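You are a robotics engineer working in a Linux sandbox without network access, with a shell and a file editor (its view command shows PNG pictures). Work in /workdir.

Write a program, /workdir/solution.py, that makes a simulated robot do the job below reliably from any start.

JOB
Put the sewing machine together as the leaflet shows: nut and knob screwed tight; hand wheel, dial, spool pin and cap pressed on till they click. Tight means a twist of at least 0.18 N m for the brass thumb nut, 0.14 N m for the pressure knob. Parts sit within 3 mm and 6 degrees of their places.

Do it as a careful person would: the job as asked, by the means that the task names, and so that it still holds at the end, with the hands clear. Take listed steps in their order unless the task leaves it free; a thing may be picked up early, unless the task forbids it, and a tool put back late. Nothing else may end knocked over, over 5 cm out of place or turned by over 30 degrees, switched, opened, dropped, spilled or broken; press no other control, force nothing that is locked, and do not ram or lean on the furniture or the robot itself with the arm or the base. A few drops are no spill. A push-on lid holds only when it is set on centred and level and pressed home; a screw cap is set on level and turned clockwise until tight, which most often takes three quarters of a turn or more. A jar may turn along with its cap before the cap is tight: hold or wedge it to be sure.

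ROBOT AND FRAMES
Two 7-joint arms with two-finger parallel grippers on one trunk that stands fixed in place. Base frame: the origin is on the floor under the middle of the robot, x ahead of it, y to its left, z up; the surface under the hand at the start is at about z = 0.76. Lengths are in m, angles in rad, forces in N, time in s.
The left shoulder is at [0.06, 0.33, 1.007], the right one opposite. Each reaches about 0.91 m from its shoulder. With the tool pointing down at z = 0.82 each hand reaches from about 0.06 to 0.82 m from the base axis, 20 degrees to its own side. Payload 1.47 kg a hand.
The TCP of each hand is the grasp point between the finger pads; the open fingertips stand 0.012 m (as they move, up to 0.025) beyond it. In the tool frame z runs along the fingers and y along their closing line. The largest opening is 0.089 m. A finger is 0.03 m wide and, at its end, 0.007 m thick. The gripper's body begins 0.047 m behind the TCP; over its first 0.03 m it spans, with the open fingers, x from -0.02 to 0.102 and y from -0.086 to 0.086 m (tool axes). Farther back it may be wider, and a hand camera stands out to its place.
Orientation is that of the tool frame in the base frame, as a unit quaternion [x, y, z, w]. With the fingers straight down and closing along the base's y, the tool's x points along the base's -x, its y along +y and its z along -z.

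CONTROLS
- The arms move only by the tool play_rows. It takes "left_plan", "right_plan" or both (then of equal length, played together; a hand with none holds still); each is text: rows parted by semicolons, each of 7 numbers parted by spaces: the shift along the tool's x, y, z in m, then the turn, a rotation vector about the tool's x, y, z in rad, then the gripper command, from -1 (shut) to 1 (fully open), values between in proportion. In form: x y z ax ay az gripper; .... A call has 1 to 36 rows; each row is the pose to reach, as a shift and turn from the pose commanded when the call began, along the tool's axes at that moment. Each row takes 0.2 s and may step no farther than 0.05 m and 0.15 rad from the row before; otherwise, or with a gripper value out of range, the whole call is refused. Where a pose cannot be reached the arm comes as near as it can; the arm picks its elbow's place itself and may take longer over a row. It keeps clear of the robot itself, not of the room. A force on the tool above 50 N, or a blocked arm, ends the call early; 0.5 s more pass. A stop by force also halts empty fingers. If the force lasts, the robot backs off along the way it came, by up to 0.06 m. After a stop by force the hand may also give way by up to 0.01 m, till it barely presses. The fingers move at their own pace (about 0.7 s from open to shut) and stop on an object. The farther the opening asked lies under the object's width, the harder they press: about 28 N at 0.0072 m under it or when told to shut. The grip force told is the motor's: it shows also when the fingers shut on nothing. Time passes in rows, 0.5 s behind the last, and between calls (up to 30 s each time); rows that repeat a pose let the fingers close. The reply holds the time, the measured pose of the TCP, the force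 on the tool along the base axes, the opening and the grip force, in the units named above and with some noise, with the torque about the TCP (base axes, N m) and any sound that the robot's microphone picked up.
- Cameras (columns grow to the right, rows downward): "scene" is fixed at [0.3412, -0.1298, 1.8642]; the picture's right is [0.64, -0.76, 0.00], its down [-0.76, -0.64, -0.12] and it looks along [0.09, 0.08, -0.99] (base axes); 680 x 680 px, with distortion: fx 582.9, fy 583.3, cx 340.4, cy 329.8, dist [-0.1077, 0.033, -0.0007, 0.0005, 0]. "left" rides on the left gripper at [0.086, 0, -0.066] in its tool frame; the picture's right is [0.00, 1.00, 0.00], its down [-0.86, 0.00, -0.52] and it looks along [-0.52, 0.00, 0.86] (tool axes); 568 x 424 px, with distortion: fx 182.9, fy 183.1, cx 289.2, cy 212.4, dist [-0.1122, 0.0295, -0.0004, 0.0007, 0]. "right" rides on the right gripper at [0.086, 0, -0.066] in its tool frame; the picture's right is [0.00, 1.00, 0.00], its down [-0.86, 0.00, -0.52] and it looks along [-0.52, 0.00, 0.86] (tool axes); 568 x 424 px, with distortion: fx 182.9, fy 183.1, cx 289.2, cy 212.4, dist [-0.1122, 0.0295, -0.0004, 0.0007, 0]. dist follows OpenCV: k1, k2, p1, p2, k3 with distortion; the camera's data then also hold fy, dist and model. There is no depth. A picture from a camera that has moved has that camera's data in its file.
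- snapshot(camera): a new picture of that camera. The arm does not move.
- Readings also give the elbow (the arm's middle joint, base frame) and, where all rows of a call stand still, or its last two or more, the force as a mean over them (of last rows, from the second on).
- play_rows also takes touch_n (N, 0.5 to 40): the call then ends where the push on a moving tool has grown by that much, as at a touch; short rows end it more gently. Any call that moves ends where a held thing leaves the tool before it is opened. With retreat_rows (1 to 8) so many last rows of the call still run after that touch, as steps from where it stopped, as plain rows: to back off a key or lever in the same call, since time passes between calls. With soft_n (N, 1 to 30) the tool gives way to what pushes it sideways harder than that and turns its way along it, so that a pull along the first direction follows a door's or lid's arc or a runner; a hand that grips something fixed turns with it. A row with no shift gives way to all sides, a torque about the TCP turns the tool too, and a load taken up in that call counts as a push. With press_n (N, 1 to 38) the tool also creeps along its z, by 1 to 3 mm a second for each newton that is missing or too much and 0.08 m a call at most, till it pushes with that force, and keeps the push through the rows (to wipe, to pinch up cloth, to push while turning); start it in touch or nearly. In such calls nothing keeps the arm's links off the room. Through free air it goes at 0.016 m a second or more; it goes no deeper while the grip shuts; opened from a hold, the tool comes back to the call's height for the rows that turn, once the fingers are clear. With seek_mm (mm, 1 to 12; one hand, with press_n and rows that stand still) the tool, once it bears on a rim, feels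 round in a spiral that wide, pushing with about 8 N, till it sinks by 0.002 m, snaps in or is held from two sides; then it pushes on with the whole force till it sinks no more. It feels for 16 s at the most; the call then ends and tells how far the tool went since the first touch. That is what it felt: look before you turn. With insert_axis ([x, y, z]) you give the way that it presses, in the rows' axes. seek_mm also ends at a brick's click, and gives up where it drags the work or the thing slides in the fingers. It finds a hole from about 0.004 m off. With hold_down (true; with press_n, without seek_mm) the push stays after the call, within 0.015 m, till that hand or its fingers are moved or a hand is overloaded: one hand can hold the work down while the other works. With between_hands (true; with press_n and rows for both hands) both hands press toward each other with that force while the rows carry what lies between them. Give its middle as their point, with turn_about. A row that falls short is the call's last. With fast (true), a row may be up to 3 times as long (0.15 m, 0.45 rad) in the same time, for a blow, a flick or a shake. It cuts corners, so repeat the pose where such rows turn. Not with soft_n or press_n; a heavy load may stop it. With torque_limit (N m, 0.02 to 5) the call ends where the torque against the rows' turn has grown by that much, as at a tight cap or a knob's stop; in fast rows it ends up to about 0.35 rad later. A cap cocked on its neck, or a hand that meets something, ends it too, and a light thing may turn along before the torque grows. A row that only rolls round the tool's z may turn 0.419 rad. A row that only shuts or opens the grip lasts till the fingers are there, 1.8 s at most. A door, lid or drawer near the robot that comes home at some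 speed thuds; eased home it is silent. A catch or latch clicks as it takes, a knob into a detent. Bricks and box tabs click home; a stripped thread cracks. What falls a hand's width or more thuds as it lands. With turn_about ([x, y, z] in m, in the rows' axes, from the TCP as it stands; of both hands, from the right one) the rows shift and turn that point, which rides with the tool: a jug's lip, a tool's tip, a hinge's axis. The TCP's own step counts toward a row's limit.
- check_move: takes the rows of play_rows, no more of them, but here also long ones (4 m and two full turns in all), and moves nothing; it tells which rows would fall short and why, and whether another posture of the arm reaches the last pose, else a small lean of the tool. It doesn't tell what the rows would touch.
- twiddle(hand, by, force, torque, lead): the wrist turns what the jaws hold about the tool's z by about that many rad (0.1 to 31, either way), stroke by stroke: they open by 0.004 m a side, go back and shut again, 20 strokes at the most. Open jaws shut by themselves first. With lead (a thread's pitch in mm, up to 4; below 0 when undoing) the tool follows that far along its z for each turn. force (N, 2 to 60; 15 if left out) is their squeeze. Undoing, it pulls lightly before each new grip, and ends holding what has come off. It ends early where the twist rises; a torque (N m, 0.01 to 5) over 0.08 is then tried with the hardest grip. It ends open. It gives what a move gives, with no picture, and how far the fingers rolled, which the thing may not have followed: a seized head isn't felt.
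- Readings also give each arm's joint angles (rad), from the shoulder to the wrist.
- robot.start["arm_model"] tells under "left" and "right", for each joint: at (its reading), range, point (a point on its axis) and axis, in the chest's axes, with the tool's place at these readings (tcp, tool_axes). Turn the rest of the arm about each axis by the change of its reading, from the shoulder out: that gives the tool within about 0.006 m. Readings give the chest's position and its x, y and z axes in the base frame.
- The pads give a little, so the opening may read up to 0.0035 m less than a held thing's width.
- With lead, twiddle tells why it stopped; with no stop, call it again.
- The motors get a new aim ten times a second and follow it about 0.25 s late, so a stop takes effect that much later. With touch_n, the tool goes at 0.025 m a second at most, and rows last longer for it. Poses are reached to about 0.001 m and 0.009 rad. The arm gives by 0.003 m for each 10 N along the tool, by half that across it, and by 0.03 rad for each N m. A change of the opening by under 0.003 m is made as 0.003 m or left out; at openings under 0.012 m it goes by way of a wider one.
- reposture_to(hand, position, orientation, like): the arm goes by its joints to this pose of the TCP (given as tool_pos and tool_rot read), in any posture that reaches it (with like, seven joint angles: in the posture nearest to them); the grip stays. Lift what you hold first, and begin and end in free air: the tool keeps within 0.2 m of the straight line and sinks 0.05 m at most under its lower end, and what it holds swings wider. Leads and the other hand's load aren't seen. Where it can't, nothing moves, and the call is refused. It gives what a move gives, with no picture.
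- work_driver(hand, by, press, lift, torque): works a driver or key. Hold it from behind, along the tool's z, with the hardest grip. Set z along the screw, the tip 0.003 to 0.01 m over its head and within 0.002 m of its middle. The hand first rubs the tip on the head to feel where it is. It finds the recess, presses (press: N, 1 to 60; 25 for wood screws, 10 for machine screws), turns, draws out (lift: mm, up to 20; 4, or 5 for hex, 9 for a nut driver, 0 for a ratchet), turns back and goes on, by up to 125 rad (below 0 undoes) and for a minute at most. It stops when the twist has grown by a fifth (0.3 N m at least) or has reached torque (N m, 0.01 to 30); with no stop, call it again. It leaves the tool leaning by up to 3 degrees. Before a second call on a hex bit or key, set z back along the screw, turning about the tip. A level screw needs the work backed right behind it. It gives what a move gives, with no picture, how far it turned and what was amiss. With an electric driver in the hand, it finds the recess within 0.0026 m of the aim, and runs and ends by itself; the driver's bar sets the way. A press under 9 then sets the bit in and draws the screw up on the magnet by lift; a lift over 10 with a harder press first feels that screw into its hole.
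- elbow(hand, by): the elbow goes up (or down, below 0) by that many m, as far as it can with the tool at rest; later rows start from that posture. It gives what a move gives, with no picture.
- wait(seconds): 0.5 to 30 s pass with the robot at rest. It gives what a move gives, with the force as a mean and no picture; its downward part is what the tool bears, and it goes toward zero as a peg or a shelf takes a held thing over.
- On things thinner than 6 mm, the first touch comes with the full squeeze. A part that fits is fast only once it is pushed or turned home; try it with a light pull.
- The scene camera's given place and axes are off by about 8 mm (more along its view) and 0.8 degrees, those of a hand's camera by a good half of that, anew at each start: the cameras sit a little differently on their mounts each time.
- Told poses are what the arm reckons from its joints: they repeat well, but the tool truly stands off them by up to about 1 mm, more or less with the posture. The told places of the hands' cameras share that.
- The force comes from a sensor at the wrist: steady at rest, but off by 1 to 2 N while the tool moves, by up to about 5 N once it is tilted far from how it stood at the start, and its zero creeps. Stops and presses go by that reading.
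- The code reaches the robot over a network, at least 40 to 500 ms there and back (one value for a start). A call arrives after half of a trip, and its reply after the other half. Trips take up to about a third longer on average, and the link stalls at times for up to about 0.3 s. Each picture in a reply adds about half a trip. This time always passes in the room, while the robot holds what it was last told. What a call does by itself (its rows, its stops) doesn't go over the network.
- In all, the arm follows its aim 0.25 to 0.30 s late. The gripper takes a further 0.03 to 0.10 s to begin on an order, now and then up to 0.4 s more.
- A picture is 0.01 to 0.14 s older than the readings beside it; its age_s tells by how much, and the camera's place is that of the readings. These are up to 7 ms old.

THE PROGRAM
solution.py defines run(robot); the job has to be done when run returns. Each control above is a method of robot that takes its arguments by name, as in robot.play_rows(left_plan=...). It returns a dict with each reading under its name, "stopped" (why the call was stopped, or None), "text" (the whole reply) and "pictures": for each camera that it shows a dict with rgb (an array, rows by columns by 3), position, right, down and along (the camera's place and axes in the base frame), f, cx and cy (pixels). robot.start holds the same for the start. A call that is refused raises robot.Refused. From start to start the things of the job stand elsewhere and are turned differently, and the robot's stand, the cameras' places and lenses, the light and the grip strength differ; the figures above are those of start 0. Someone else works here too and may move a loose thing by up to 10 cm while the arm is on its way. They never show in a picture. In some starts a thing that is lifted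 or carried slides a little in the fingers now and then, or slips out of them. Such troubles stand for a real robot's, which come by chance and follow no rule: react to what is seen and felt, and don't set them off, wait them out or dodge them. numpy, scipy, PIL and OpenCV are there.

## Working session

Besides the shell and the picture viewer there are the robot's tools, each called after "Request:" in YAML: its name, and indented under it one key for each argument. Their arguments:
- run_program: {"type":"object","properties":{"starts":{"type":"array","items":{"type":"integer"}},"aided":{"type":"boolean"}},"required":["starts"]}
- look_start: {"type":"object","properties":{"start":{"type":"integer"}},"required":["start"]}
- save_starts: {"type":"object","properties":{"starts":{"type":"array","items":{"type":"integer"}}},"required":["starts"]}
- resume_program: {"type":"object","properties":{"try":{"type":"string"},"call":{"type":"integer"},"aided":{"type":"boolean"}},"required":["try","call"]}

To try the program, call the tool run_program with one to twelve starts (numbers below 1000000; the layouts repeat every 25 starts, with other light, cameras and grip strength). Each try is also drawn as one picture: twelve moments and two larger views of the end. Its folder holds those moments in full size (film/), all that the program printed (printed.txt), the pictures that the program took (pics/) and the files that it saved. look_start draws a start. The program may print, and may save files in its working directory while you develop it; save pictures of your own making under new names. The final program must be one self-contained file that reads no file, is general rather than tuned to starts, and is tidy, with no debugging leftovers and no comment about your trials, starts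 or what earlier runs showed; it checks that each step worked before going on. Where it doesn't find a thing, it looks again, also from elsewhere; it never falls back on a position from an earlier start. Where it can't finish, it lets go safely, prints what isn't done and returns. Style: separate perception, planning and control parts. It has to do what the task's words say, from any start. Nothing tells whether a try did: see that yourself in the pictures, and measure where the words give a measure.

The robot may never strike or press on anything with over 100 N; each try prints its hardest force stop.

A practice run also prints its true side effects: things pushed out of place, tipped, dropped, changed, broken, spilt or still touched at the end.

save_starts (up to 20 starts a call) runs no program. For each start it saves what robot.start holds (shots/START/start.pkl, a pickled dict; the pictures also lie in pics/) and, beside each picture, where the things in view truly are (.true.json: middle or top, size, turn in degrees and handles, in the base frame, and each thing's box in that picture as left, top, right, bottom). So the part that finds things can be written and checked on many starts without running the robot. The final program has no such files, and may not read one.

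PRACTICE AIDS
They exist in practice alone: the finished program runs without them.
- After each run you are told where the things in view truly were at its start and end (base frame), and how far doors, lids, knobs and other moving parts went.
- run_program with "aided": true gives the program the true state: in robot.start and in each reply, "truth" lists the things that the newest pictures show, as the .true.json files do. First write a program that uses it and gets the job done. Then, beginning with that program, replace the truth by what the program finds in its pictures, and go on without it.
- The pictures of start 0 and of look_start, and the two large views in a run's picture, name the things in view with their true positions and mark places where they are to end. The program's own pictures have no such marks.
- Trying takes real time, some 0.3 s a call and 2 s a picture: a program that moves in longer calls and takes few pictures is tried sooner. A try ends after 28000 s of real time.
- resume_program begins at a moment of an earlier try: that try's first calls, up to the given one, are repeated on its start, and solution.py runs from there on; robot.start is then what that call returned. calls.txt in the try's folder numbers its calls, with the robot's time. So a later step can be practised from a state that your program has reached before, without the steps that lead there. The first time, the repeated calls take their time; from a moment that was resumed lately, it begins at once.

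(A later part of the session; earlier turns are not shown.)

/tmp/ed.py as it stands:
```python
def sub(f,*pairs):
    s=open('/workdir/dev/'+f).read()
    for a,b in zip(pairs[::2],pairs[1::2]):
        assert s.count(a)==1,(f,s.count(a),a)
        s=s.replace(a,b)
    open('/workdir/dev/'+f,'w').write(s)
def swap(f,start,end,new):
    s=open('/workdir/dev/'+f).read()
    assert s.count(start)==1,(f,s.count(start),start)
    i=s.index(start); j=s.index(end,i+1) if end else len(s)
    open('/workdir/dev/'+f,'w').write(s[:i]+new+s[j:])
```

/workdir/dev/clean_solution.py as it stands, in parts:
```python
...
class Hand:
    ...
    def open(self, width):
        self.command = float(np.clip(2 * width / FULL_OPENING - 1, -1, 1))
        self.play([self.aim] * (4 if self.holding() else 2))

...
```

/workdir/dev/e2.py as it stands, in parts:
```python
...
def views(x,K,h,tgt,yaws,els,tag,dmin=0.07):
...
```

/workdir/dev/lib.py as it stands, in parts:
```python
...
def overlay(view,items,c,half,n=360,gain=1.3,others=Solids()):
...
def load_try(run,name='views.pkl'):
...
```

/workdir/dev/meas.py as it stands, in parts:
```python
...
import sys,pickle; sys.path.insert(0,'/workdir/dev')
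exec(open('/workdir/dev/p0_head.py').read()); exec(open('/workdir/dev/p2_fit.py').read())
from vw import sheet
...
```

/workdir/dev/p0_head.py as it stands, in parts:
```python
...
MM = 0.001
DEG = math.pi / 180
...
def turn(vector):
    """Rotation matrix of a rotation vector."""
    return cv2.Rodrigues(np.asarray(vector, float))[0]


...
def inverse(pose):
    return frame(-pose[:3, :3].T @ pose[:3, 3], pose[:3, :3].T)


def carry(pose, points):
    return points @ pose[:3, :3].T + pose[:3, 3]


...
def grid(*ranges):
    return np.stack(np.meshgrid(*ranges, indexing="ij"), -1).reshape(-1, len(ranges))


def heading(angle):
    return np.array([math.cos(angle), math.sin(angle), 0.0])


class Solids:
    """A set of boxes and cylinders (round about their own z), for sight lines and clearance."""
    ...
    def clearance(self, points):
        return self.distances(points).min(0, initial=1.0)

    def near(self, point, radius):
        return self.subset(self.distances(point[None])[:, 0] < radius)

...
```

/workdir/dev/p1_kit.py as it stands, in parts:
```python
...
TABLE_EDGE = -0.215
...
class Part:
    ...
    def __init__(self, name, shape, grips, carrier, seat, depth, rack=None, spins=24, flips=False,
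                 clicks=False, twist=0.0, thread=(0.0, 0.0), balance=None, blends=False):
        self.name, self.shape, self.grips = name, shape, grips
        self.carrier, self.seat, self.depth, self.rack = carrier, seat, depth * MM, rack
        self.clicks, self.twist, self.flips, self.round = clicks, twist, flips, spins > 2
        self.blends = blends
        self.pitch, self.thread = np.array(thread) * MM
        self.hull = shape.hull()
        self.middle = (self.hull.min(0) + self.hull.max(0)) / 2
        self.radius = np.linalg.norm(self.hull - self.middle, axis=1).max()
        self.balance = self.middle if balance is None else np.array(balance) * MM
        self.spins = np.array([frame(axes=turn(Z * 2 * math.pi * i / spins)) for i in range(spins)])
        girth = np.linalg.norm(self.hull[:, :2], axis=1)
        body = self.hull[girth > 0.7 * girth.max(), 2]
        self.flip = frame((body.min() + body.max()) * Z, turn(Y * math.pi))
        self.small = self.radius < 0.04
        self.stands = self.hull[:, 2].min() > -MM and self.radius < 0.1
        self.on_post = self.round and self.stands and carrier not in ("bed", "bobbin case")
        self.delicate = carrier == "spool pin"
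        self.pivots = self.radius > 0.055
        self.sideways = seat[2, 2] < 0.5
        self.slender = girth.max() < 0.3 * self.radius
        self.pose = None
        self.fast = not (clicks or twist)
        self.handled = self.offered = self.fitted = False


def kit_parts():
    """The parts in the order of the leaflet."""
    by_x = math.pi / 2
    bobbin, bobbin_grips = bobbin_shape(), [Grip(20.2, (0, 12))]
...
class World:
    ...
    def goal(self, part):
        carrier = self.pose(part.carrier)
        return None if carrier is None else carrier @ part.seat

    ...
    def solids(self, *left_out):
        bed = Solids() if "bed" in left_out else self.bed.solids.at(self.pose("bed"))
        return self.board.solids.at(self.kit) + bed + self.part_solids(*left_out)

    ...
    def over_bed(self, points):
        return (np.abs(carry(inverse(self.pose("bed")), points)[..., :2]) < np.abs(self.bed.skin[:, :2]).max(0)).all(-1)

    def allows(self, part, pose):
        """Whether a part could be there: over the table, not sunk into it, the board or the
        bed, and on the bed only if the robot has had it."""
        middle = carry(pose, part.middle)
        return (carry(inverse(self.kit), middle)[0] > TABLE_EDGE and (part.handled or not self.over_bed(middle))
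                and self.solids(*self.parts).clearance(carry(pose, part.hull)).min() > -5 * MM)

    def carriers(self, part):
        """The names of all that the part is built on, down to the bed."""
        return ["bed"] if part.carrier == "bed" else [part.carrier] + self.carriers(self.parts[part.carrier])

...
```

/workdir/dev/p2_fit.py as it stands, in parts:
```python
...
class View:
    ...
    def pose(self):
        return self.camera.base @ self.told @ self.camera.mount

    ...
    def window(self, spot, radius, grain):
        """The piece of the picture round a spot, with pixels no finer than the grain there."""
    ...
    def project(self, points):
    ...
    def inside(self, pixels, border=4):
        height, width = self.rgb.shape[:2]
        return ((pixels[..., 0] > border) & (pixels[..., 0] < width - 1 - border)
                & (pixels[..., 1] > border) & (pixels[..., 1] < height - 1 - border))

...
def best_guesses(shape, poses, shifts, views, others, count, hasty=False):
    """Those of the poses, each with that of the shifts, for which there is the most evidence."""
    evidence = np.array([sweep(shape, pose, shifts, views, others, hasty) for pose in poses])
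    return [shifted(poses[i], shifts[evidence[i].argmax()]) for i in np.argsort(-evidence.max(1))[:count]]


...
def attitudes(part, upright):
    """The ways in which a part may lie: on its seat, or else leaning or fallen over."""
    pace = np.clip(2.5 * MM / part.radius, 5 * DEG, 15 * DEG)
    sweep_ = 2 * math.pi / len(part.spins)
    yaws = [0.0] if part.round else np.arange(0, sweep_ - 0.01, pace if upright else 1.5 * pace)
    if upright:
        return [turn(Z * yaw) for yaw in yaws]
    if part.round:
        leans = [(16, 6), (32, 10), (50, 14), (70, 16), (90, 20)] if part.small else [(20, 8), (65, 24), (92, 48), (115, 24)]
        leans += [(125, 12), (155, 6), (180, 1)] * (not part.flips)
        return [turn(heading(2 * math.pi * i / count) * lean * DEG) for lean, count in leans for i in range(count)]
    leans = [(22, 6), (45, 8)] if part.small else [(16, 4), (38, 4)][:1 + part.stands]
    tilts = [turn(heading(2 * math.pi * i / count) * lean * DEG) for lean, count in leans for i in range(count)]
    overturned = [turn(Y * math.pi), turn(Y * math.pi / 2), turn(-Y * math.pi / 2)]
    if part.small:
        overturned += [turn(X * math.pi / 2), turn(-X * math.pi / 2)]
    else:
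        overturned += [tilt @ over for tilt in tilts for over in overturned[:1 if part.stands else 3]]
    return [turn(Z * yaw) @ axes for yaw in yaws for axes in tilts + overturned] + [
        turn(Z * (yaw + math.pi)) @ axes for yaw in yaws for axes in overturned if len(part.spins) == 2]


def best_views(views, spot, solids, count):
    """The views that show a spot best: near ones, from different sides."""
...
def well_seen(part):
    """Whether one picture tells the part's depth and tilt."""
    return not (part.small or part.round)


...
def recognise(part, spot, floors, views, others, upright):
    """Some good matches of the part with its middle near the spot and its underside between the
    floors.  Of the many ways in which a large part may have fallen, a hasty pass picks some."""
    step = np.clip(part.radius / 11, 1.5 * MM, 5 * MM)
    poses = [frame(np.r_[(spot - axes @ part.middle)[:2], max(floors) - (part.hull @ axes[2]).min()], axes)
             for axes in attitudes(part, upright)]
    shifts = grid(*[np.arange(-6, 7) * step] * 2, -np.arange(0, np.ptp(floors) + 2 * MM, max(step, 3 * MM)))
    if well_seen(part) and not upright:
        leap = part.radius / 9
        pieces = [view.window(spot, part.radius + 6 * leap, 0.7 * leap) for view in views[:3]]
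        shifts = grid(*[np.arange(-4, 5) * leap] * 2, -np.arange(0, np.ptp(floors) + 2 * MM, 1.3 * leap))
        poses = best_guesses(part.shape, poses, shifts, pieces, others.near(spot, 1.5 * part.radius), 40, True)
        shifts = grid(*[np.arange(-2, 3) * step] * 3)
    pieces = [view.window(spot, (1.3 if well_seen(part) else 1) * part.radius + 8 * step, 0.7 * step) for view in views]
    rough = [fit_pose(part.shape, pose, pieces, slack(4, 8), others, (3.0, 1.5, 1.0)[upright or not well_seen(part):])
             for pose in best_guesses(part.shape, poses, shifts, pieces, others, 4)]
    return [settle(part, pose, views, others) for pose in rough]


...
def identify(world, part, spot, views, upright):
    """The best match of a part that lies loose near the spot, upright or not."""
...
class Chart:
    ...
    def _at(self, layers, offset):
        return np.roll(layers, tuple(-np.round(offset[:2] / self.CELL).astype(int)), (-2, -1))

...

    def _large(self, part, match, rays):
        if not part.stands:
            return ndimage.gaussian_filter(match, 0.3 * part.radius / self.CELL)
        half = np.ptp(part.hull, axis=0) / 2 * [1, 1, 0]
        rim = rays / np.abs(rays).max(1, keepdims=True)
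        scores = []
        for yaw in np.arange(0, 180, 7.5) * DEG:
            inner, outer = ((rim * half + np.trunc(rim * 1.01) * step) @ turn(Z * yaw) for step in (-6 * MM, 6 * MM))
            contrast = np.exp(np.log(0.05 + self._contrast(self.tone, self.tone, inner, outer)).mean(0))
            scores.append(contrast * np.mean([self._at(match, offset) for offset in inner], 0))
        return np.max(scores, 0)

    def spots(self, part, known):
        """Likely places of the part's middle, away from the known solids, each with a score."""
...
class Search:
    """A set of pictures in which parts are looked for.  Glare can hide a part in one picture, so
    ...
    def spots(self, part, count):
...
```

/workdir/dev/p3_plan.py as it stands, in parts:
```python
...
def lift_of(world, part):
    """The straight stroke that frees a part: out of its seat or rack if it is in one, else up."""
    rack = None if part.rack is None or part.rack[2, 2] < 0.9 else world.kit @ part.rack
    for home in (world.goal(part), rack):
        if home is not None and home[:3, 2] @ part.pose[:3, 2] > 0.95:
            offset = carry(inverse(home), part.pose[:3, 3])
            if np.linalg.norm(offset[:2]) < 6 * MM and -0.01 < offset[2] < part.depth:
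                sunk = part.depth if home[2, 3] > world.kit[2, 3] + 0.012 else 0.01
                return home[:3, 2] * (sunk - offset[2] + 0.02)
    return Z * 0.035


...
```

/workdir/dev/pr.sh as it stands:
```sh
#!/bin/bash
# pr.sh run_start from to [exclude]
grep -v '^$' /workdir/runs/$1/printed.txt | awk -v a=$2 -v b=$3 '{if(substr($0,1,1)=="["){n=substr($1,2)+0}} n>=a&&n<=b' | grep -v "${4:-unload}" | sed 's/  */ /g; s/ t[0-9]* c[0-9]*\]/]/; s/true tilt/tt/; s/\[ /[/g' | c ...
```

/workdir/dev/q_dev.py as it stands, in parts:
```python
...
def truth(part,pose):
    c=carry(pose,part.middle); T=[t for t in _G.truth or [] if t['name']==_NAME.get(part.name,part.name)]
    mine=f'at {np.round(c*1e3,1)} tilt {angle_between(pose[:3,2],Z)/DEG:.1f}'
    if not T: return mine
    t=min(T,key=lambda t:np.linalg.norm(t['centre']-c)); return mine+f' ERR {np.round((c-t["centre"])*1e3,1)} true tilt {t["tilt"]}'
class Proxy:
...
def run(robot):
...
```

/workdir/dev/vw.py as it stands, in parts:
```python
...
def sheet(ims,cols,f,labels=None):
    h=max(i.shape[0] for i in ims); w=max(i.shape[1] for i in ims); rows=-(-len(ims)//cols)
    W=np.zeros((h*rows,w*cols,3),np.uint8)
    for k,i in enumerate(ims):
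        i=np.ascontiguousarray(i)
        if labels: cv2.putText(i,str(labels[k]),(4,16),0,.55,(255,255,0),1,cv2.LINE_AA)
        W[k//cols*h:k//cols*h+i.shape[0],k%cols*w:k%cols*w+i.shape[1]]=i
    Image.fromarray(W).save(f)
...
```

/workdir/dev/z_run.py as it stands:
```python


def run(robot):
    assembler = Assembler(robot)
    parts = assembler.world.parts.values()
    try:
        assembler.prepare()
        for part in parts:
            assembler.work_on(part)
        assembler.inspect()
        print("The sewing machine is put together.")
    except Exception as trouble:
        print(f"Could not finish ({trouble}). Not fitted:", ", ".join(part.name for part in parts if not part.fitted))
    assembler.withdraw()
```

```bash
cd /workdir; dev/pr.sh 030_start237 480 530 "refresh|swing|misplacement" 190| head -30; echo; dev/pr.sh 030_start241 73 112 "refresh|swing|misplacement" 190| head -20; echo; dev/pr.sh 030_start241 450 496 "refresh|swing|misplacement" 190| head -20;  echo; dev/pr.sh 030_start241 830 925 "refresh|swing|misplacement" 190| head -30; echo;  dev/pr.sh 030_start230 1031 1110 "refresh|swing|misplacement" 190| head -30
```

```text
[480] FORCED DROP spool pin [0.63 -0.15 0.99]
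[481] TROUBLE spool pin it slipped out of the fingers
[482] == checkpoint recovered
[489] examine spool pin 3 0.32 0.28 0.39 558.81 at [607.2 -135.5 780.2] tilt 90.0 ERR [-19.8 -22.5 5.2] tt 97
[489] search None [0.58 0.34 0.24]
[496] examine spool pin 3 0.16 0.16 0.12 544.17 at [636.7 -241.4 776.6] tilt 90.0 ERR [9.7 -128.4 1.6] tt 97
[500] refresh bed 0.78 4177.8 [-0.2 -0.1 0. -0. -0. -0. ] False
[500] refresh machine arm 0.73 2901.95 [-0. 0.2 -0.1 -0. 0. 0. ] at [565.4 -1.1 874.7] tilt 0.1 ERR [-2.6 -0.1 0.7] tt 0
[500] refresh top cover 0.75 1705.94 [-0. -0. -0. -0. 0. 0.] at [565.6 -25.4 938. ] tilt 0.1 ERR [-0.4 0.6 1. ] tt 0
[500] swing 0.31
[502] examine spool pin 3 0.3 0.19 0.84 628.63 at [555.1 -13.8 943.9] tilt 90.0 ERR [-71.9 99.2 168.9] tt 97
[508] examine spool pin 3 0.16 0.15 0.19 664.81 at [669.1 -286.8 808.7] tilt 0.0 ERR [42.1 -173.8 33.7] tt 97
[518] search right [0.78 0.33 0.31 0.3 0.26 0.24 0.24 0.23 0.2 ]
[523] examine spool pin 2 0.8 0.77 0.92 551.75 at [626.4 -113. 774.8] tilt 97.2 ERR [-0.6 0. -0.2] tt 97
[523] misplacement spool pin [60.85 -79.62 -183.33] 97.17
[523] misplacement spool pin [60.85 -79.62 -183.33] 97.17
[523] TROUBLE spool pin there is no way to hold it
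[523] == checkpoint recovered
[527] examine spool pin 2 0.78 0.75 0.9 547.74 at [626.6 -113. 774.6] tilt 96.9 ERR [-0.4 -0. -0.4] tt 97
[527] misplacement spool pin [60.97 -79.65 -183.52] 96.87
[527] misplacement spool pin [60.97 -79.65 -183.52] 96.87
[527] TROUBLE spool pin there is no way to hold it
[527] == checkpoint recovered

[73] FORCED DROP bobbin case [0.58 0.2 0.86]
[74] TROUBLE bobbin case it slipped out of the fingers
[75] == checkpoint recovered
[79] refresh bed 0.82 2067.42 [-0.1 -0.1 0. 0. -0. -0.1] False
[82] examine bobbin case 3 0.35 0.23 0.94 444.61 at [570.5 202.3 801.4] tilt 154.1 ERR [-4.5 31.3 4.4] tt 160
[82] search None [0.47 0.45 0.39 0.2 ]
[86] refresh bed 0.87 1881.91 [-0.2 0. -0.1 -0. 0. 0. ] False
[88] examine bobbin case 3 0.36 0.25 0.98 653.84 at [574.7 175.6 801.6] tilt 160.1 ERR [-0.3 4.6 4.6] tt 160
[96] search left [0.68 0.33 0.32 0.28 0.25 0.24 0.23 0.21]
[100] refresh bed 0.85 2422.63 [0.4 -0.1 0.1 -0. 0. 0. ] False
[103] examine bobbin case 3 0.64 0.55 0.98 474.08 at [575.6 171.3 797.7] tilt 160.5 ERR [0.6 0.3 0.7] tt 160
[103] misplacement bobbin case [-4.08 -13.75 5.86] 160.5
[103] misplacement bobbin case [-4.08 -13.75 5.86] 160.5
[103] TROUBLE bobbin case there is no way to hold it
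[103] == checkpoint recovered
[107] refresh bed 0.86 2226.61 [-0.1 -0.1 0.1 0. -0. 0. ] False
[110] examine bobbin case 3 0.65 0.56 0.98 504.78 at [575.6 171.4 797.2] tilt 159.3 ERR [0.6 0.4 0.2] tt 160
[110] misplacement bobbin case [-3.97 -13.6 5.28] 159.23
[110] misplacement bobbin case [-3.97 -13.6 5.28] 159.23
[110] TROUBLE bobbin case there is no way to hold it

[450] FORCED DROP needle bar [0.7 0.36 1.04]
[451] TROUBLE needle bar it slipped out of the fingers
[452] == checkpoint recovered
[459] examine needle bar 3 0.2 0.1 0.38 1055.41 at [702.1 368.1 941.1] tilt 180.0 ERR [39.1 72.1 162.1] tt 93
[459] search None [0.4 0.34 0.27 0.27]
[463] refresh bed 0.74 3027.06 [-0.2 0.1 -0. -0. 0. 0.2] False
[463] refresh machine arm 0.71 1766.64 [0.4 -0. -0.2 -0. 0. 0.2] at [617.3 98.3 874.5] tilt 0.1 ERR [-0.7 0.3 0.5] tt 0
[463] refresh top cover 0.83 627.01 [-0.2 -0.2 0. 0. -0. -0.2] at [617.5 74.3 937.9] tilt 0.1 ERR [0.5 0.3 0.9] tt 0
[463] swing 0.18
[465] examine needle bar 3 0.25 0.17 0.38 1100.53 at [599.1 189.5 986.7] tilt 167.4 ERR [-63.9 -106.5 207.7] tt 93
[471] examine needle bar 3 0.19 0.2 0.18 478.74 at [711. 352.6 776.9] tilt 90.0 ERR [48. 56.6 -2.1] tt 93
[480] search left [0.5 0.43 0.4 0.32 0.3 0.28 0.27 0.25 0.24 0.2 0.15 0.12]
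[488] examine needle bar 3 0.61 0.52 0.81 445.64 at [671.3 50.4 793. ] tilt 90.0 ERR [8.3 -245.6 14. ] tt 93
[488] misplacement needle bar [67.87 -134.11 -90.69] 90.08
[488] misplacement needle bar [67.87 -134.11 -90.69] 90.08
[488] TROUBLE needle bar there is no way to hold it
[488] == checkpoint recovered
[495] examine needle bar 3 0.69 0.74 0.67 465.49 at [667.7 49.5 782.1] tilt 90.0 ERR [4.7 -246.5 3.1] tt 93
[495] misplacement needle bar [64.26 -135.07 -101.55] 90.08
[495] misplacement needle bar [64.26 -135.07 -101.55] 90.08

[830] FORCED DROP spool pin [0.69 -0.08 0.99]
[831] TROUBLE spool pin it slipped out of the fingers
[832] == checkpoint recovered
[839] examine spool pin 3 0.45 0.33 0.83 618.17 at [685.1 -59.9 776.6] tilt 90.0 ERR [1.1 -14.9 1.6] tt 97
[839] search None [0.53 0.52 0.27 0.22]
[846] examine spool pin 3 0.48 0.34 0.6 236.47 at [698.2 -129.8 799.6] tilt 155.6 ERR [14.2 -84.8 24.6] tt 97
[853] refresh bed 0.76 4073.31 [0.3 0. -0.1 0. 0. -0.1] False
[853] refresh machine arm 0.76 2835.66 [0. -0. -0.6 -0. 0. -0. ] at [617.7 98.6 874.1] tilt 0.1 ERR [-0.3 0.6 0.1] tt 0
[853] refresh top cover 0.78 1669.78 [0. 0.1 -0. -0. 0. 0. ] at [617.8 74.6 937.5] tilt 0.1 ERR [0.8 0.6 0.5] tt 0
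[853] swing 0.35
[855] examine spool pin 3 0.63 0.54 0.94 326.32 at [634.9 87.3 931.2] tilt 90.0 ERR [-49.1 132.3 156.2] tt 97
[855] misplacement spool pin [17.19 20.67 -26.4 ] 90.12
[855] misplacement spool pin [17.19 20.67 -26.4 ] 90.12
[855] TROUBLE spool pin there is no way to hold it
[855] == checkpoint recovered
[862] examine spool pin 3 0.42 0.31 0.97 445.45 at [633.8 85.7 933.3] tilt 90.0 ERR [-50.2 130.7 158.3] tt 97
[862] search None [0.5 0.43 0.42]
[866] refresh bed 0.77 4414.92 [-0.3 -0.1 -0. 0. 0. -0. ] False
[866] refresh machine arm 0.73 3044.08 [-0. -0. -0.1 0. 0. -0. ] at [617.4 98.5 874.1] tilt 0.1 ERR [-0.6 0.5 0.1] tt 0
[866] refresh top cover 0.74 1496.91 [0.1 0. -0. -0. 0. 0. ] at [617.6 74.5 937.4] tilt 0.1 ERR [0.6 0.5 0.4] tt 0
[866] swing 0.46
[868] examine spool pin 3 0.5 0.46 0.75 39.91 at [617.6 66.5 908.3] tilt 180.0 ERR [-66.4 111.5 133.3] tt 97
[877] examine spool pin 3 0.21 0.2 0.21 317.66 at [720.1 -185.2 801.7] tilt 0.0 ERR [36.1 -140.2 26.7] tt 97
[886] search left [0.41 0.39 0.37 0.37 0.34 0.32 0.32 0.31 0.3 ]
[896] search right [0.43 0.37 0.37 0.32 0.3 0.3 0.3 0.28 0.22]
[909] search left [0.38 0.37 0.35 0.32 0.31 0.3 0.29 0.29 0.28 0.22 0.22]
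[922] search right [0.38 0.35 0.3 0.27 0.23 0.23 0.22 0.21]
[922] TROUBLE spool pin it was not found
[922] == checkpoint recovered
[922] search None []

[1031] FORCED DROP spool cap [0.56 0. 1.03]
[1032] TROUBLE spool cap it slipped out of the fingers
[1034] == checkpoint recovered
[1041] examine spool cap 3 0.41 0.3 0.69 388.42 at [564.7 -3.2 943.4] tilt 151.3 ERR [-3.3 6.8 -1.6] tt 134
[1041] search None [0.45 0.36]
[1045] refresh bed 0.69 5163.43 [-0.2 -0.1 -0. -0. 0. 0. ] False
[1045] refresh machine arm 0.68 4022.93 [-0.1 0.1 -0.3 -0. 0. -0. ] at [569.7 50.2 874.1] tilt 0.1 ERR [-1.3 0.2 0.1] tt 0
[1045] refresh top cover 0.7 1929.82 [0.2 0. -0. 0. -0. 0. ] at [569.6 26. 937.4] tilt 0.1 ERR [0.6 -0. 0.4] tt 0
[1045] swing -0.33
[1047] examine spool cap 3 0.41 0.7 0.05 139.91 at [570.4 17.8 942.7] tilt 152.1 ERR [2.4 27.8 -2.3] tt 134
[1055] search right [0.48 0.45 0.44 0.37 0.34 0.33 0.3 0.3 0.28 0.23]
[1064] examine spool cap 3 0.42 0.31 0.7 540.8 at [509.4 122.8 818.9] tilt 90.0 ERR [-58.6 132.8 -126.1] tt 134
[1072] search left [0.37 0.35 0.32 0.3 0.28 0.28 0.27 0.21]
[1082] search right [0.42 0.35 0.32 0.29 0.27 0.27 0.26]
[1094] search left [0.42 0.36 0.35 0.29 0.27 0.26 0.25]
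[1094] TROUBLE spool cap it was not found
[1094] == checkpoint recovered
[1094] search None []
[1098] refresh bed 0.74 4798.89 [0.4 0. 0. -0. 0. -0.1] False
[1098] refresh machine arm 0.74 3685.0 [0.1 0. 0.3 0. 0. -0. ] at [570.2 50.2 874.5] tilt 0.0 ERR [-0.8 0.2 0.5] tt 0
[1098] refresh top cover 0.74 2063.65 [-0.1 -0.2 0. 0. 0. -0.1] at [570.1 25.9 937.8] tilt 0.0 ERR [1.1 -0.1 0.8] tt 0
[1098] swing 0.28
[1101] examine spool cap 3 0.65 0.85 0.55 125.4 at [569.9 18.1 941.9] tilt 163.6 ERR [1.9 28.1 -3.1] tt 134
[1101] misplacement spool cap [-0.08 0.17 -45.78] 163.58
[1101] misplacement spool cap [-0.08 0.17 -45.78] 163.58
[1101] TROUBLE spool cap there is no way to hold it
[1101] == checkpoint recovered
[1107] examine spool cap 3 0.46 0.67 0.19 210.21 at [568.9 18.2 944.1] tilt 18.6 ERR [0.9 28.2 -0.9] tt 134
[1107] search None [0.68 0.33 0.33]
```

```bash
cd /workdir; cat dev/vw.py; cat /tmp/ed.py
```

```text
import pickle, numpy as np, cv2
from PIL import Image
def load(run): return pickle.load(open(f'/workdir/runs/{run}/log.pkl','rb'))
def sheet(ims,cols,f,labels=None):
    h=max(i.shape[0] for i in ims); w=max(i.shape[1] for i in ims); rows=-(-len(ims)//cols)
    W=np.zeros((h*rows,w*cols,3),np.uint8)
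    for k,i in enumerate(ims):
        i=np.ascontiguousarray(i)
        if labels: cv2.putText(i,str(labels[k]),(4,16),0,.55,(255,255,0),1,cv2.LINE_AA)
        W[k//cols*h:k//cols*h+i.shape[0],k%cols*w:k%cols*w+i.shape[1]]=i
    Image.fromarray(W).save(f)
def pic(d): return d['pictures'][d['cam']]
def proj(p,X):
    X=np.atleast_2d(X)-p['position']; x=X@p['right']/(X@p['along']); y=X@p['down']/(X@p['along'])
    k1,k2,p1,p2,k3=p['dist']; r=x*x+y*y; s=1+k1*r+k2*r*r+k3*r**3
    return np.c_[p['f']*(x*s+2*p1*x*y+p2*(r+2*x*x))+p['cx'],p['fy']*(y*s+p1*(r+2*y*y)+2*p2*x*y)+p['cy']]
def lookat(p,c,half,n=480,gain=1.):
    """virtual upright camera centred on c"""
    c=np.array(c); a=c-p['position']; a/=np.linalg.norm(a)
    r=np.cross(a,[0,0,1.]) if abs(a[2])<.9 else -p['right']+a*(a@p['right']); r/=np.linalg.norm(r); d=np.cross(a,r)
    u=np.linspace(-half,half,n); U,V=np.meshgrid(u,u)
    m=proj(p,(c+U[...,None]*r+V[...,None]*d).reshape(-1,3)).reshape(n,n,2).astype(np.float32)
    im=cv2.remap(p['rgb'],m[...,0],m[...,1],cv2.INTER_CUBIC)
    return np.clip(im*gain,0,255).astype(np.uint8)
def some(L,items,f,cols=4,n=420,gain=1.3):
    ims=[];lab=[]
    for c,half,ids in items:
        for i in ids: ims.append(lookat(pic(L[i]),c,half,n,gain)); lab.append(f'{i} {L[i]["tag"]}')
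    sheet(ims,cols,f,lab)
def sub(f,*pairs):
    s=open('/workdir/dev/'+f).read()
    for a,b in zip(pairs[::2],pairs[1::2]):
        assert s.count(a)==1,(f,s.count(a),a)
        s=s.replace(a,b)
    open('/workdir/dev/'+f,'w').write(s)
def swap(f,start,end,new):
    s=open('/workdir/dev/'+f).read()
    assert s.count(start)==1,(f,s.count(start),start)
    i=s.index(start); j=s.index(end,i+1) if end else len(s)
    open('/workdir/dev/'+f,'w').write(s[:i]+new+s[j:])
```

```bash
cd /workdir; cat > /tmp/t61.py <<'EOF'
exec(open('/workdir/dev/lib.py').read())
ims=[];lab=[]
def show(run,c,lo,hi,half=.05,k=3):
    a,V=load_try(run); c=np.array(c)
    vs=[v for n,v in V.items() if lo<=n<=hi and v.inside(v.project(c[None]))[0]]
    vs=best_views(vs,c,Solids(),k)
    for v in vs: ims.append(overlay(v,[],c,half,300)); lab.append(f'{run[-3:]} {v.n}')
show('030_start237',[.627,-.113,.775],519,572,.06,2)
show('030_start241',[.575,.171,.797],97,130,.045,2)
show('030_start241',[.663,.296,.779],452,480,.08,2)
show('030_start241',[.667,.05,.785],481,500,.08,2)
show('030_start241',[.684,-.045,.775],832,850,.06,2)
show('030_start230',[.568,-.01,.945],1034,1050,.04,2)
sheet(ims,4,'/tmp/a.png',lab)
EOF
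OMP_NUM_THREADS=1 python /tmp/t61.py
```

```text
(no output)
```

View /tmp/a.png

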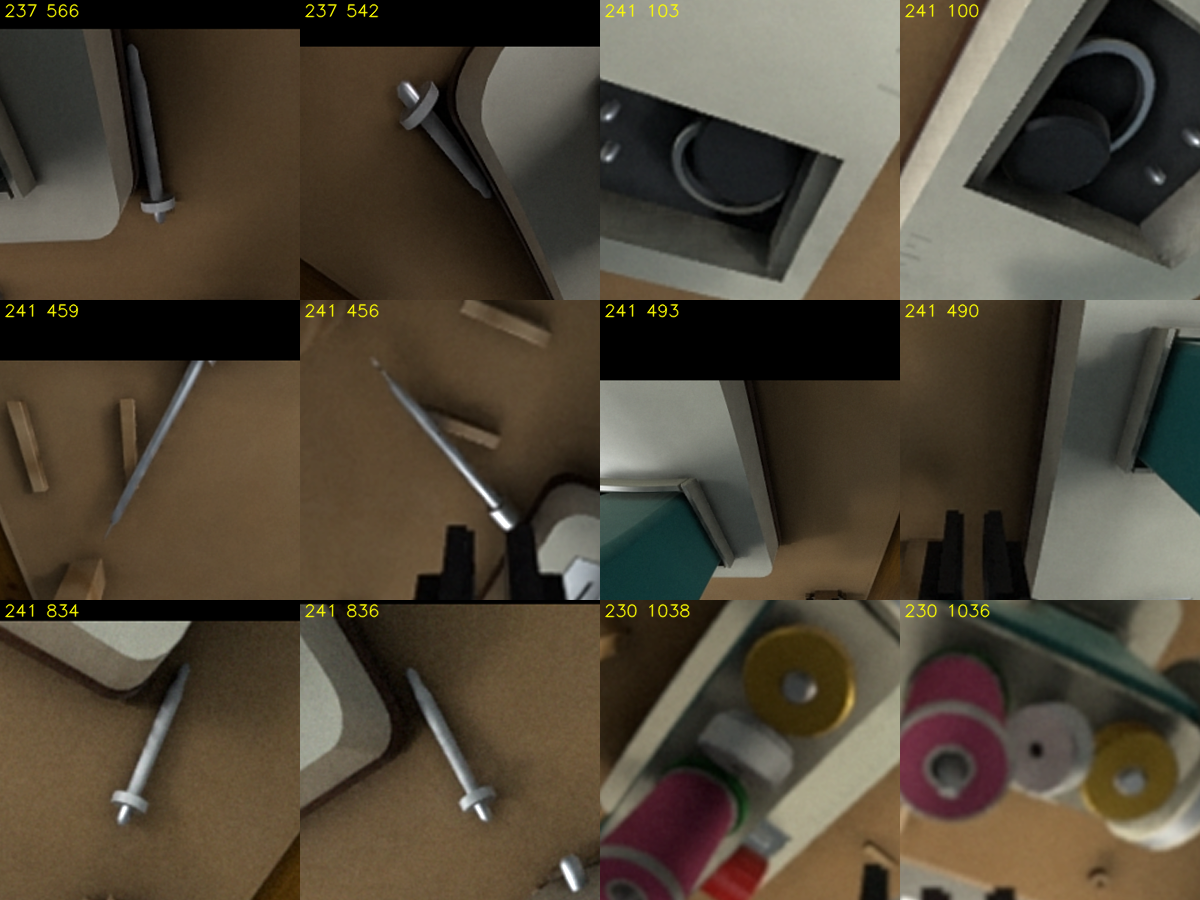

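```bash
cd /workdir; for s in 230 237 241 248; do echo == $s; ls runs/030_start$s/state_* | sed 's/.*state_//; s/.pkl//' | sort -n | tr '\n' ' '; echo;  grep -a "FORCED DROP\|examine\|search\|\] plan\|checkpoint" runs/030_start$s/printed.txt | awk '/FORCED DROP (needle bar|spool pin)/{on=1} on{print} /\] plan|TROUBLE/{if(on&&/plan/)on=0}' | grep -av checkpoint | sed 's/ t[0-9]* c/ c/; s/true tilt/tt/' | cut -c1-150 | head -14; done 2>&1 | grep -av "^\[5[2-9]. c5\|^\[49[5-9] c4\|^\[5[0-3]. c4[2-6]"
```

```text
== 230
56 73 119 143 147 155 187 217 252 285 349 396 437 455 495 514 557 577 665 692 776 806 826 929 949 1016 1034 1094 1101 1164 
[452 c257] FORCED DROP needle bar [0.66 0.33 1.01]
[462 c296] examine needle bar 3 0.24 0.14 0.41 1192.19 at [ 663.   328.2 1050.7] tilt 180.0 ERR [ -3.   -1.8 214.7] tt 0
[462 c311] search None [0.49 0.35 0.26 0.24]
[468 c313] examine needle bar 3 0.67 0.72 0.63 536.03 at [666.7 329.4 835.8] tilt 0.0 ERR [ 0.7 -0.6 -0.2] tt 0
[468 c316] plan left True False 0.82 [ 0.    0.   29.07] [0. 0. 0.]
[512 c332] FORCED DROP spool pin [ 0.66 -0.23  0.9 ]
[518 c333] examine spool pin 2 0.76 0.68 0.99 309.71 at [ 664.2 -234.9  805. ] tilt 0.0 ERR [0.2 0.1 0. ] tt 0
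[518 c338] plan right True False 0.48 [ 0.    0.   29.79] [0. 0. 0.]
== 237
56 74 112 132 162 181 208 239 289 321 357 398 416 463 482 523 527 531 535 539 547 556 560 564 568 574 595 703 722 810 834 
[413 c369] FORCED DROP needle bar [0.66 0.28 1.03]
[423 c409] examine needle bar 3 0.34 0.34 0.35 423.87 at [649.6 305.8 841.7] tilt 27.9 ERR [-15.4  25.8   5.7] tt 0
[423 c426] search None [0.53 0.27]
[430 c437] examine needle bar 3 0.47 0.37 0.91 505.28 at [349.3 127.7 760.1] tilt 90.0 ERR [-315.7 -152.3  -75.9] tt 0
[437 c443] examine needle bar 3 0.63 0.64 0.67 532.13 at [665.  280.  835.7] tilt 0.0 ERR [-0.  -0.  -0.3] tt 0
[437 c446] plan left True False 0.79 [ 4.    0.   29.07] [0. 0. 0.]
[480 c462] FORCED DROP spool pin [ 0.63 -0.15  0.99]
[489 c467] examine spool pin 3 0.32 0.28 0.39 558.81 at [ 607.2 -135.5  780.2] tilt 90.0 ERR [-19.8 -22.5   5.2] tt 97
[489 c476] search None [0.58 0.34 0.24]
[502 c491] examine spool pin 3 0.3 0.19 0.84 628.63 at [555.1 -13.8 943.9] tilt 90.0 ERR [-71.9  99.2 168.9] tt 97
[508 c498] examine spool pin 3 0.16 0.15 0.19 664.81 at [ 669.1 -286.8  808.7] tilt 0.0 ERR [  42.1 -173.8   33.7] tt 97
[518 c527] search right [0.78 0.33 0.31 0.3  0.26 0.24 0.24 0.23 0.2 ]
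== 241
56 75 103 110 116 122 128 134 140 146 152 158 165 186 193 220 247 272 296 329 373 433 452 488 495 501 506 515 522 534 757 814 832 855 922 989 1007 1096 1120 1201 1222 1276 
[450 c281] FORCED DROP needle bar [0.7  0.36 1.04]
[459 c288] examine needle bar 3 0.2 0.1 0.38 1055.41 at [702.1 368.1 941.1] tilt 180.0 ERR [ 39.1  72.1 162.1] tt 93
[459 c303] search None [0.4  0.34 0.27 0.27]
[465 c306] examine needle bar 3 0.25 0.17 0.38 1100.53 at [599.1 189.5 986.7] tilt 167.4 ERR [ -63.9 -106.5  207.7] tt 93
[471 c311] examine needle bar 3 0.19 0.2 0.18 478.74 at [711.  352.6 776.9] tilt 90.0 ERR [48.  56.6 -2.1] tt 93
[480 c397] search left [0.5  0.43 0.4  0.32 0.3  0.28 0.27 0.25 0.24 0.2  0.15 0.12]
[488 c411] examine needle bar 3 0.61 0.52 0.81 445.64 at [671.3  50.4 793. ] tilt 90.0 ERR [   8.3 -245.6   14. ] tt 93
== 248
58 77 107 131 137 157 185 214 243 268 307 372 391 520 549 593 612 702 723 808 850 879 899 979 996 1065 1085 1151 1159 
[389 c204] FORCED DROP needle bar [0.55 0.09 1.1 ]
[398 c258] examine needle bar 3 0.49 0.39 0.73 449.82 at [540.9  68.2 883.5] tilt 110.5 ERR [ 75.9 187.2 109.5] tt 87
[398 c271] search None [0.47 0.29 0.24]
[405 c278] examine needle bar 3 0.42 0.32 0.99 161.32 at [554.9  59.2 843. ] tilt 111.5 ERR [ 89.9 178.2  69. ] tt 87
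[411 c281] examine needle bar 3 0.2 0.24 0.11 181.02 at [634.1 264.  843.7] tilt 35.4 ERR [169.1 383.   69.7] tt 87
[420 c348] search left [0.51 0.46 0.45 0.43 0.4  0.39 0.31 0.31 0.3  0.28 0.24 0.24 0.23]
[426 c365] examine needle bar 3 0.37 0.26 0.63 566.23 at [621.8  44.4 806.2] tilt 58.0 ERR [156.8 163.4  32.2] tt 87
[436 c384] examine needle bar 3 0.24 0.14 0.41 606.84 at [589.6 -91.2 874.5] tilt 0.0 ERR [124.6  27.8 100.5] tt 87
[444 c414] search right [0.71 0.31 0.29 0.29 0.28 0.27 0.24 0.24 0.21]
[450 c422] examine needle bar 3 0.27 0.15 0.63 637.46 at [ 653.5 -234.5  831.9] tilt 173.9 ERR [ 188.5 -115.5   57.9] tt 87
[461 c527] search left [0.52 0.43 0.34 0.32 0.31 0.28 0.27 0.25 0.24 0.24 0.24 0.21 0.19]
[469 c536] examine needle bar 3 0.27 0.16 0.71 988.94 at [ 381.7 -192.8  827.5] tilt 0.0 ERR [-83.3 -73.8  53.5] tt 87
[478 c641] search right [0.48 0.4  0.34 0.32 0.3  0.28 0.28 0.28 0.24 0.24 0.21]
[484 c660] examine needle bar 3 0.78 0.68 0.98 1183.81 at [ 464.6 -119.   774.5] tilt 87.5 ERR [-0.4  0.   0.5] tt 87
```

```bash
cd /workdir; cat > /tmp/e14.py <<'EOF'
exec(open('/tmp/ed.py').read())
swap('p1_kit.py','    def allows(self, part, pose):','    def carriers(self, part):','''    def holder(self, part, pose):
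        """The pose of the seat or upright rack that the part is in, wholly or partly, if there is one."""
        rack = None if part.rack is None or part.rack[2, 2] < 0.9 else self.kit @ part.rack
        for home in (self.goal(part), rack):
            if home is not None and max(home[:3, 2] @ pose[:3, 2], -part.flips * home[:3, 2] @ pose[:3, 2]) > 0.95:
                offset = carry(inverse(home), carry(pose, part.middle)) - part.middle
                if np.linalg.norm(offset[:2]) < 6 * MM and -0.01 < offset[2] < part.depth:
                    return home
        return None

    def allows(self, part, pose):
        """Whether a part could be there: over the table, on the bed only if the robot has had
        it, and not sunk into anything but its seat or rack."""
        middle = carry(pose, part.middle)
        if carry(inverse(self.kit), middle)[0] < TABLE_EDGE or self.over_bed(middle) and not part.handled:
            return False
        fixed = self.solids(part.name, *[other.name for other in self.parts.values() if not other.fitted])
        return self.holder(part, pose) is not None or fixed.clearance(carry(pose, part.hull)).min() > -4 * MM

''')
sub('p2_fit.py','''    if part.round:
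        leans = [(16, 6), (32, 10), (50, 14), (70, 16), (90, 20)] if part.small else [(20, 8), (65, 24), (92, 48), (115, 24)]
        leans += [(125, 12), (155, 6), (180, 1)] * (not part.flips)
''','''    if part.round:
        leans = [(16, 6), (32, 10), (50, 14), (70, 16), (90, 20)] if part.small else [(20, 8), (65, 24), (92, 48), (115, 24)]
        leans += [(125, 12), (155, 6), (180, 1)] * (not part.flips)
        if part.slender:
            leans = [(20, 8), (65, 24), (part.lying / DEG, 48 if part.small else 72), (120, 24)]
''')
EOF
grep -n "slender\|\.small" dev/p*.py | cut -c1-170; python - <<'EOF'
exec(open('/workdir/dev/lib.py').read())
for p in kit_parts(): print(p.name,round(p.radius*1e3,1),p.small,p.stands,p.round,p.slender,p.pivots,len(p.hull),len(p.shape.edges))
EOF
```

```text
dev/p1_kit.py:198:        self.small = self.radius < 0.04
dev/p1_kit.py:204:        self.slender = girth.max() < 0.3 * self.radius
dev/p2_fit.py:365:        leans = [(16, 6), (32, 10), (50, 14), (70, 16), (90, 20)] if part.small else [(20, 8), (65, 24), (92, 48), (115, 24)]
dev/p2_fit.py:368:    leans = [(22, 6), (45, 8)] if part.small else [(16, 4), (38, 4)][:1 + part.stands]
dev/p2_fit.py:371:    if part.small:
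dev/p2_fit.py:397:    match.grade -= 0.0 if part.small or part.round else 0.08
dev/p2_fit.py:423:    fit = settle if part.small else follow_part
dev/p2_fit.py:426:               key=lambda rival: (rival.evidence / match.length if part.small else rival.grade) + 0.015 * rival.pose[2, 2])
dev/p2_fit.py:435:    if not part.small or abs(gap) > 3 * MM or world.over_bed(lowest).any():
dev/p2_fit.py:444:    return not (part.small or part.round)
dev/p2_fit.py:541:    above = 0.005 if part.small else max(world.kit[2, 3] + BED_HEIGHT + MM - spot[2], 0)
dev/p2_fit.py:543:    floors = floors[np.abs(floors - np.median(floors)) < 0.02] if part.small else floors
dev/p2_fit.py:544:    if not (upright or part.small or part.stands or part.round):
dev/p2_fit.py:617:        score = (self._small if part.round or part.small else self._large)(part, match, rays) * self.likely
dev/p3_plan.py:459:        if direct and (tilt < 5 * DEG or part.slender and not part.stands
dev/p3_plan.py:465:        elif not part.slender:
dev/p5_job.py:179:        if match.grade < SURE + 0.04 or 0.2 < abs(match.pose[2, 2]) < 0.9999 and part.small:
dev/p5_job.py:548:            deep = part.slender and self.world.at_rack(part, pose)
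bobbin case 16.5 True True True False False 644 300
feed dog 18.2 True True False False False 590 270
lower bobbin 11.8 True True True False False 256 126
needle plate 54.5 False True False False False 739 338
machine arm 127.8 False False False False True 2383 893
top cover 85.1 False True False False True 903 377
brass thumb nut 14.6 True True True False False 447 203
pressure knob 14.6 True True True False False 451 218
needle bar 62.7 False False True True True 527 256
spool pin 32.8 True False True True False 334 172
tension dial 19.7 True False True False False 474 161
hand wheel 38.1 True False True False False 1305 590
winder bobbin 11.8 True True True False False 256 126
felt pad 14.1 True True True False False 293 156
cotton reel 23.5 True True True False False 630 276
spool cap 13.5 True True True False False 358 169
```

```bash
cd /workdir; mkdir -p dev/bak23; cp dev/p*.py dev/q_dev.py dev/z_run.py dev/bak23/; cat >> /tmp/e14.py <<'EOF'
sub('p1_kit.py','''        self.slender = girth.max() < 0.3 * self.radius
''','''        self.slender = girth.max() < 0.3 * self.radius
        self.lying = max(np.arange(80, 101) * DEG, key=lambda lean: ((self.hull - self.middle) @ turn(Y * lean)[2]).min())
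''')
sub('p2_fit.py','''    step = np.clip(part.radius / 11, 1.5 * MM, 5 * MM)
''','''    step = 2 * MM if part.slender else np.clip(part.radius / 11, 1.5 * MM, 5 * MM)
''','''    if well_seen(part) and not upright:
        leap''','''    if part.slender and not upright:
        shifts = grid(*[np.arange(-12, 13) * step] * 2, np.unique(np.round(floors, 3)) - max(floors))
        pieces = [view.window(spot, part.radius + 14 * step, 0.7 * step) for view in views[:3]]
        poses = best_guesses(part.shape, poses, shifts, pieces, others.near(spot, 1.5 * part.radius), 12, True)
        shifts = grid(*[np.arange(-3, 4) * step] * 2, [0])
    if well_seen(part) and not upright:
        leap''',
'''    def _large(self, part, match, rays):''','''    def _slender(self, part, match, rays):
        scores = []
        for yaw in np.arange(0, 180, 7.5) * DEG:
            line = np.outer(np.linspace(-0.7, 0.7, 9) * part.radius, heading(yaw))
            sides = [self.tone - self._at(self.tone, side * 8 * MM * heading(yaw + math.pi / 2)) for side in (-1, 1)]
            power = np.maximum((sides[0] * sides[1]).sum(0), 0)
            ridge = ndimage.maximum_filter(power / (1 + power) * np.sqrt(match), 2)
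            scores.append(np.mean([np.sqrt(self._at(ridge, offset)) for offset in line], 0) ** 2)
        return np.max(scores, 0)

    def _large(self, part, match, rays):''',
'''        score = (self._small if part.round or part.small else self._large)(part, match, rays) * self.likely
''','''        rate = self._slender if part.slender else self._small if part.round or part.small else self._large
        score = rate(part, match, rays) * self.likely
''')
sub('p3_plan.py','''    rack = None if part.rack is None or part.rack[2, 2] < 0.9 else world.kit @ part.rack
    for home in (world.goal(part), rack):
        if home is not None and home[:3, 2] @ part.pose[:3, 2] > 0.95:
            offset = carry(inverse(home), part.pose[:3, 3])
            if np.linalg.norm(offset[:2]) < 6 * MM and -0.01 < offset[2] < part.depth:
                sunk = part.depth if home[2, 3] > world.kit[2, 3] + 0.012 else 0.01
                return home[:3, 2] * (sunk - offset[2] + 0.02)
    return Z * 0.035
''','''    home = world.holder(part, part.pose)
    if home is None:
        return Z * 0.035
    sunk = part.depth if home[2, 3] > world.kit[2, 3] + 0.012 else 0.01
    return home[:3, 2] * (sunk - part.offset(part.pose, home)[2] + 0.02)
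''')
sub('p1_kit.py','''                offset = carry(inverse(home), carry(pose, part.middle)) - part.middle
''','''                offset = part.offset(pose, home)
''','''        self.handled = self.offered = self.fitted = False
''','''        self.handled = self.offered = self.fitted = False

    def offset(self, pose, home):
        """How far the part's middle lies from its place at home, along the axes there."""
        return carry(inverse(home) @ pose, self.middle) - self.middle
''')
EOF
python /tmp/e14.py; cat > /tmp/t62.py <<'EOF'
exec(open('/workdir/dev/lib.py').read())
def debug(*a): pass
CASES=[('030_start237',482,'spool pin',[.627,-.113,.775],[(483,489),(483,518)]),
('030_start241',452,'needle bar',[.663,.296,.779],[(453,459),(453,480),(472,480)]),
('030_start241',832,'spool pin',[.684,-.045,.775],[(833,839),(878,886),(887,896),(910,922)]),
('030_start248',391,'needle bar',[.465,-.119,.774],[(412,420),(437,444),(470,478)])]
for run,n,name,c,spans in CASES[int(sys.argv[1])::2]:
    a,V=load_try(run); b,_=load_try(run,f'state_{n}.pkl'); w=b.world; part=w.parts[name]; c=np.array(c); part.pose=None
    for lo,hi in spans:
        vs=[v for k,v in V.items() if lo<=k<=hi]; t=time.time(); S=Search(w,vs); sp=S.spots(part,6)
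        print(run,name,lo,hi,len(vs),[(int(np.linalg.norm((s-c)[:2])*1e3),round(float(q),2)) for s,q in sp],round(time.time()-t,1))
        for s,q in sp[:3]:
            t=time.time(); m=identify(w,part,s,vs,False); print('    ',round(m.grade,2),round(m.length),np.round((carry(m.pose,part.middle)-c)*1e3),w.allows(part,m.pose),round(time.time()-t,1))
EOF
export OMP_NUM_THREADS=1; python /tmp/t62.py 0 > /tmp/o0 2>&1 & python /tmp/t62.py 1 > /tmp/o1 2>&1; wait; cat /tmp/o0 /tmp/o1
```

```text
030_start237 spool pin 483 489 3 [(4, 0.87), (241, 0.85), (230, 0.62), (241, 0.56), (178, 0.51), (265, 0.51)] 4.3
     0.77 619 [-1. -0. -1.] True 4.3
     0.55 71 [-246.   40.    0.] True 3.5
     0.47 168 [-212.  -81.    5.] True 1.6
030_start237 spool pin 483 518 16 [(4, 0.86), (234, 0.63), (282, 0.62), (363, 0.53), (340, 0.52), (223, 0.46)] 10.8
     0.79 835 [-0.  0.  1.] True 5.1
     0.58 247 [-103.  171.   48.] True 3.9
     0.43 354 [-280.  -36.  -11.] True 3.9
030_start241 spool pin 833 839 3 [(5, 0.88), (251, 0.81), (117, 0.68), (47, 0.66), (95, 0.65), (286, 0.63)] 3.4
     0.78 643 [ 0. -1. -0.] True 4.3
     0.47 376 [-228.  -23.    5.] True 5.9
     0.44 165 [ 19. -84.  37.] True 4.4
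030_start241 spool pin 878 886 4 [(145, 0.67), (327, 0.59), (536, 0.57), (319, 0.51), (551, 0.39), (288, 0.35)] 4.4
     0.55 48 [-14. 156.  13.] False 1.7
     0.52 127 [-291.  191.    1.] True 1.7
     0.34 214 [104. 519.   4.] True 2.4
030_start241 spool pin 887 896 4 [(7, 0.84), (345, 0.81), (319, 0.81), (385, 0.79), (89, 0.78), (13, 0.7)] 4.3
     0.68 416 [ 0. -0.  0.] True 3.3
     0.47 63 [-284.  211.    8.] True 1.4
     0.45 144 [-290.  140.   18.] True 2.3
030_start241 spool pin 910 922 4 [(14, 0.69), (143, 0.63), (317, 0.52), (117, 0.49), (326, 0.48), (333, 0.48)] 4.2
     0.68 218 [-1.  0.  1.] True 2.1
     0.25 206 [  55. -112.   14.] True 4.8
     0.47 223 [  75. -313.  -11.] False 2.3
030_start241 needle bar 453 459 3 [(16, 0.89), (162, 0.53), (231, 0.37), (115, 0.29), (153, 0.29), (135, 0.26)] 3.9
     0.61 646 [-5. -8. -1.] True 6.3
     0.6 85 [-118. -138.   32.] True 3.2
     0.45 207 [119. 221.  21.] True 0.7
030_start241 needle bar 453 480 13 [(11, 0.88), (160, 0.39), (202, 0.31), (342, 0.28), (270, 0.28), (111, 0.27)] 8.2
     0.59 784 [ -7. -11.  -0.] False 7.6
     0.46 747 [-118. -127.   31.] False 12.3
     0.6 303 [-135. -139.   44.] True 2.3
030_start241 needle bar 472 480 4 [(249, 0.77), (5, 0.77), (250, 0.66), (268, 0.65), (158, 0.41), (224, 0.32)] 3.9
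     0.58 271 [-234.   30.   -1.] True 4.6
     0.49 629 [ 5. -3. -4.] True 4.4
     0.19 147 [-130.  196.    8.] True 1.8
030_start248 needle bar 412 420 4 [(11, 0.77), (270, 0.59), (174, 0.46), (472, 0.36), (610, 0.36), (374, 0.35)] 4.0
     0.68 236 [ 2. -4. -2.] True 2.0
     0.16 0 [134. 233.  62.] True 1.4
     0.49 316 [155. 109.  39.] True 5.5
030_start248 needle bar 437 444 4 [(8, 0.88), (168, 0.54), (101, 0.51), (409, 0.49), (232, 0.46), (548, 0.36)] 4.3
     0.5 182 [3. 1. 0.] True 2.2
     0.42 362 [156.  58.  65.] True 2.5
     0.44 164 [101. -17.  40.] True 3.9
030_start248 needle bar 470 478 4 [(268, 0.67), (39, 0.52), (222, 0.51), (241, 0.48), (505, 0.38), (415, 0.35)] 3.8
     0.35 248 [ 198. -182.   31.] True 6.3
     0.51 197 [-39.  22.  95.] True 2.7
     0.5 547 [  26. -248.   33.] True 7.5
```

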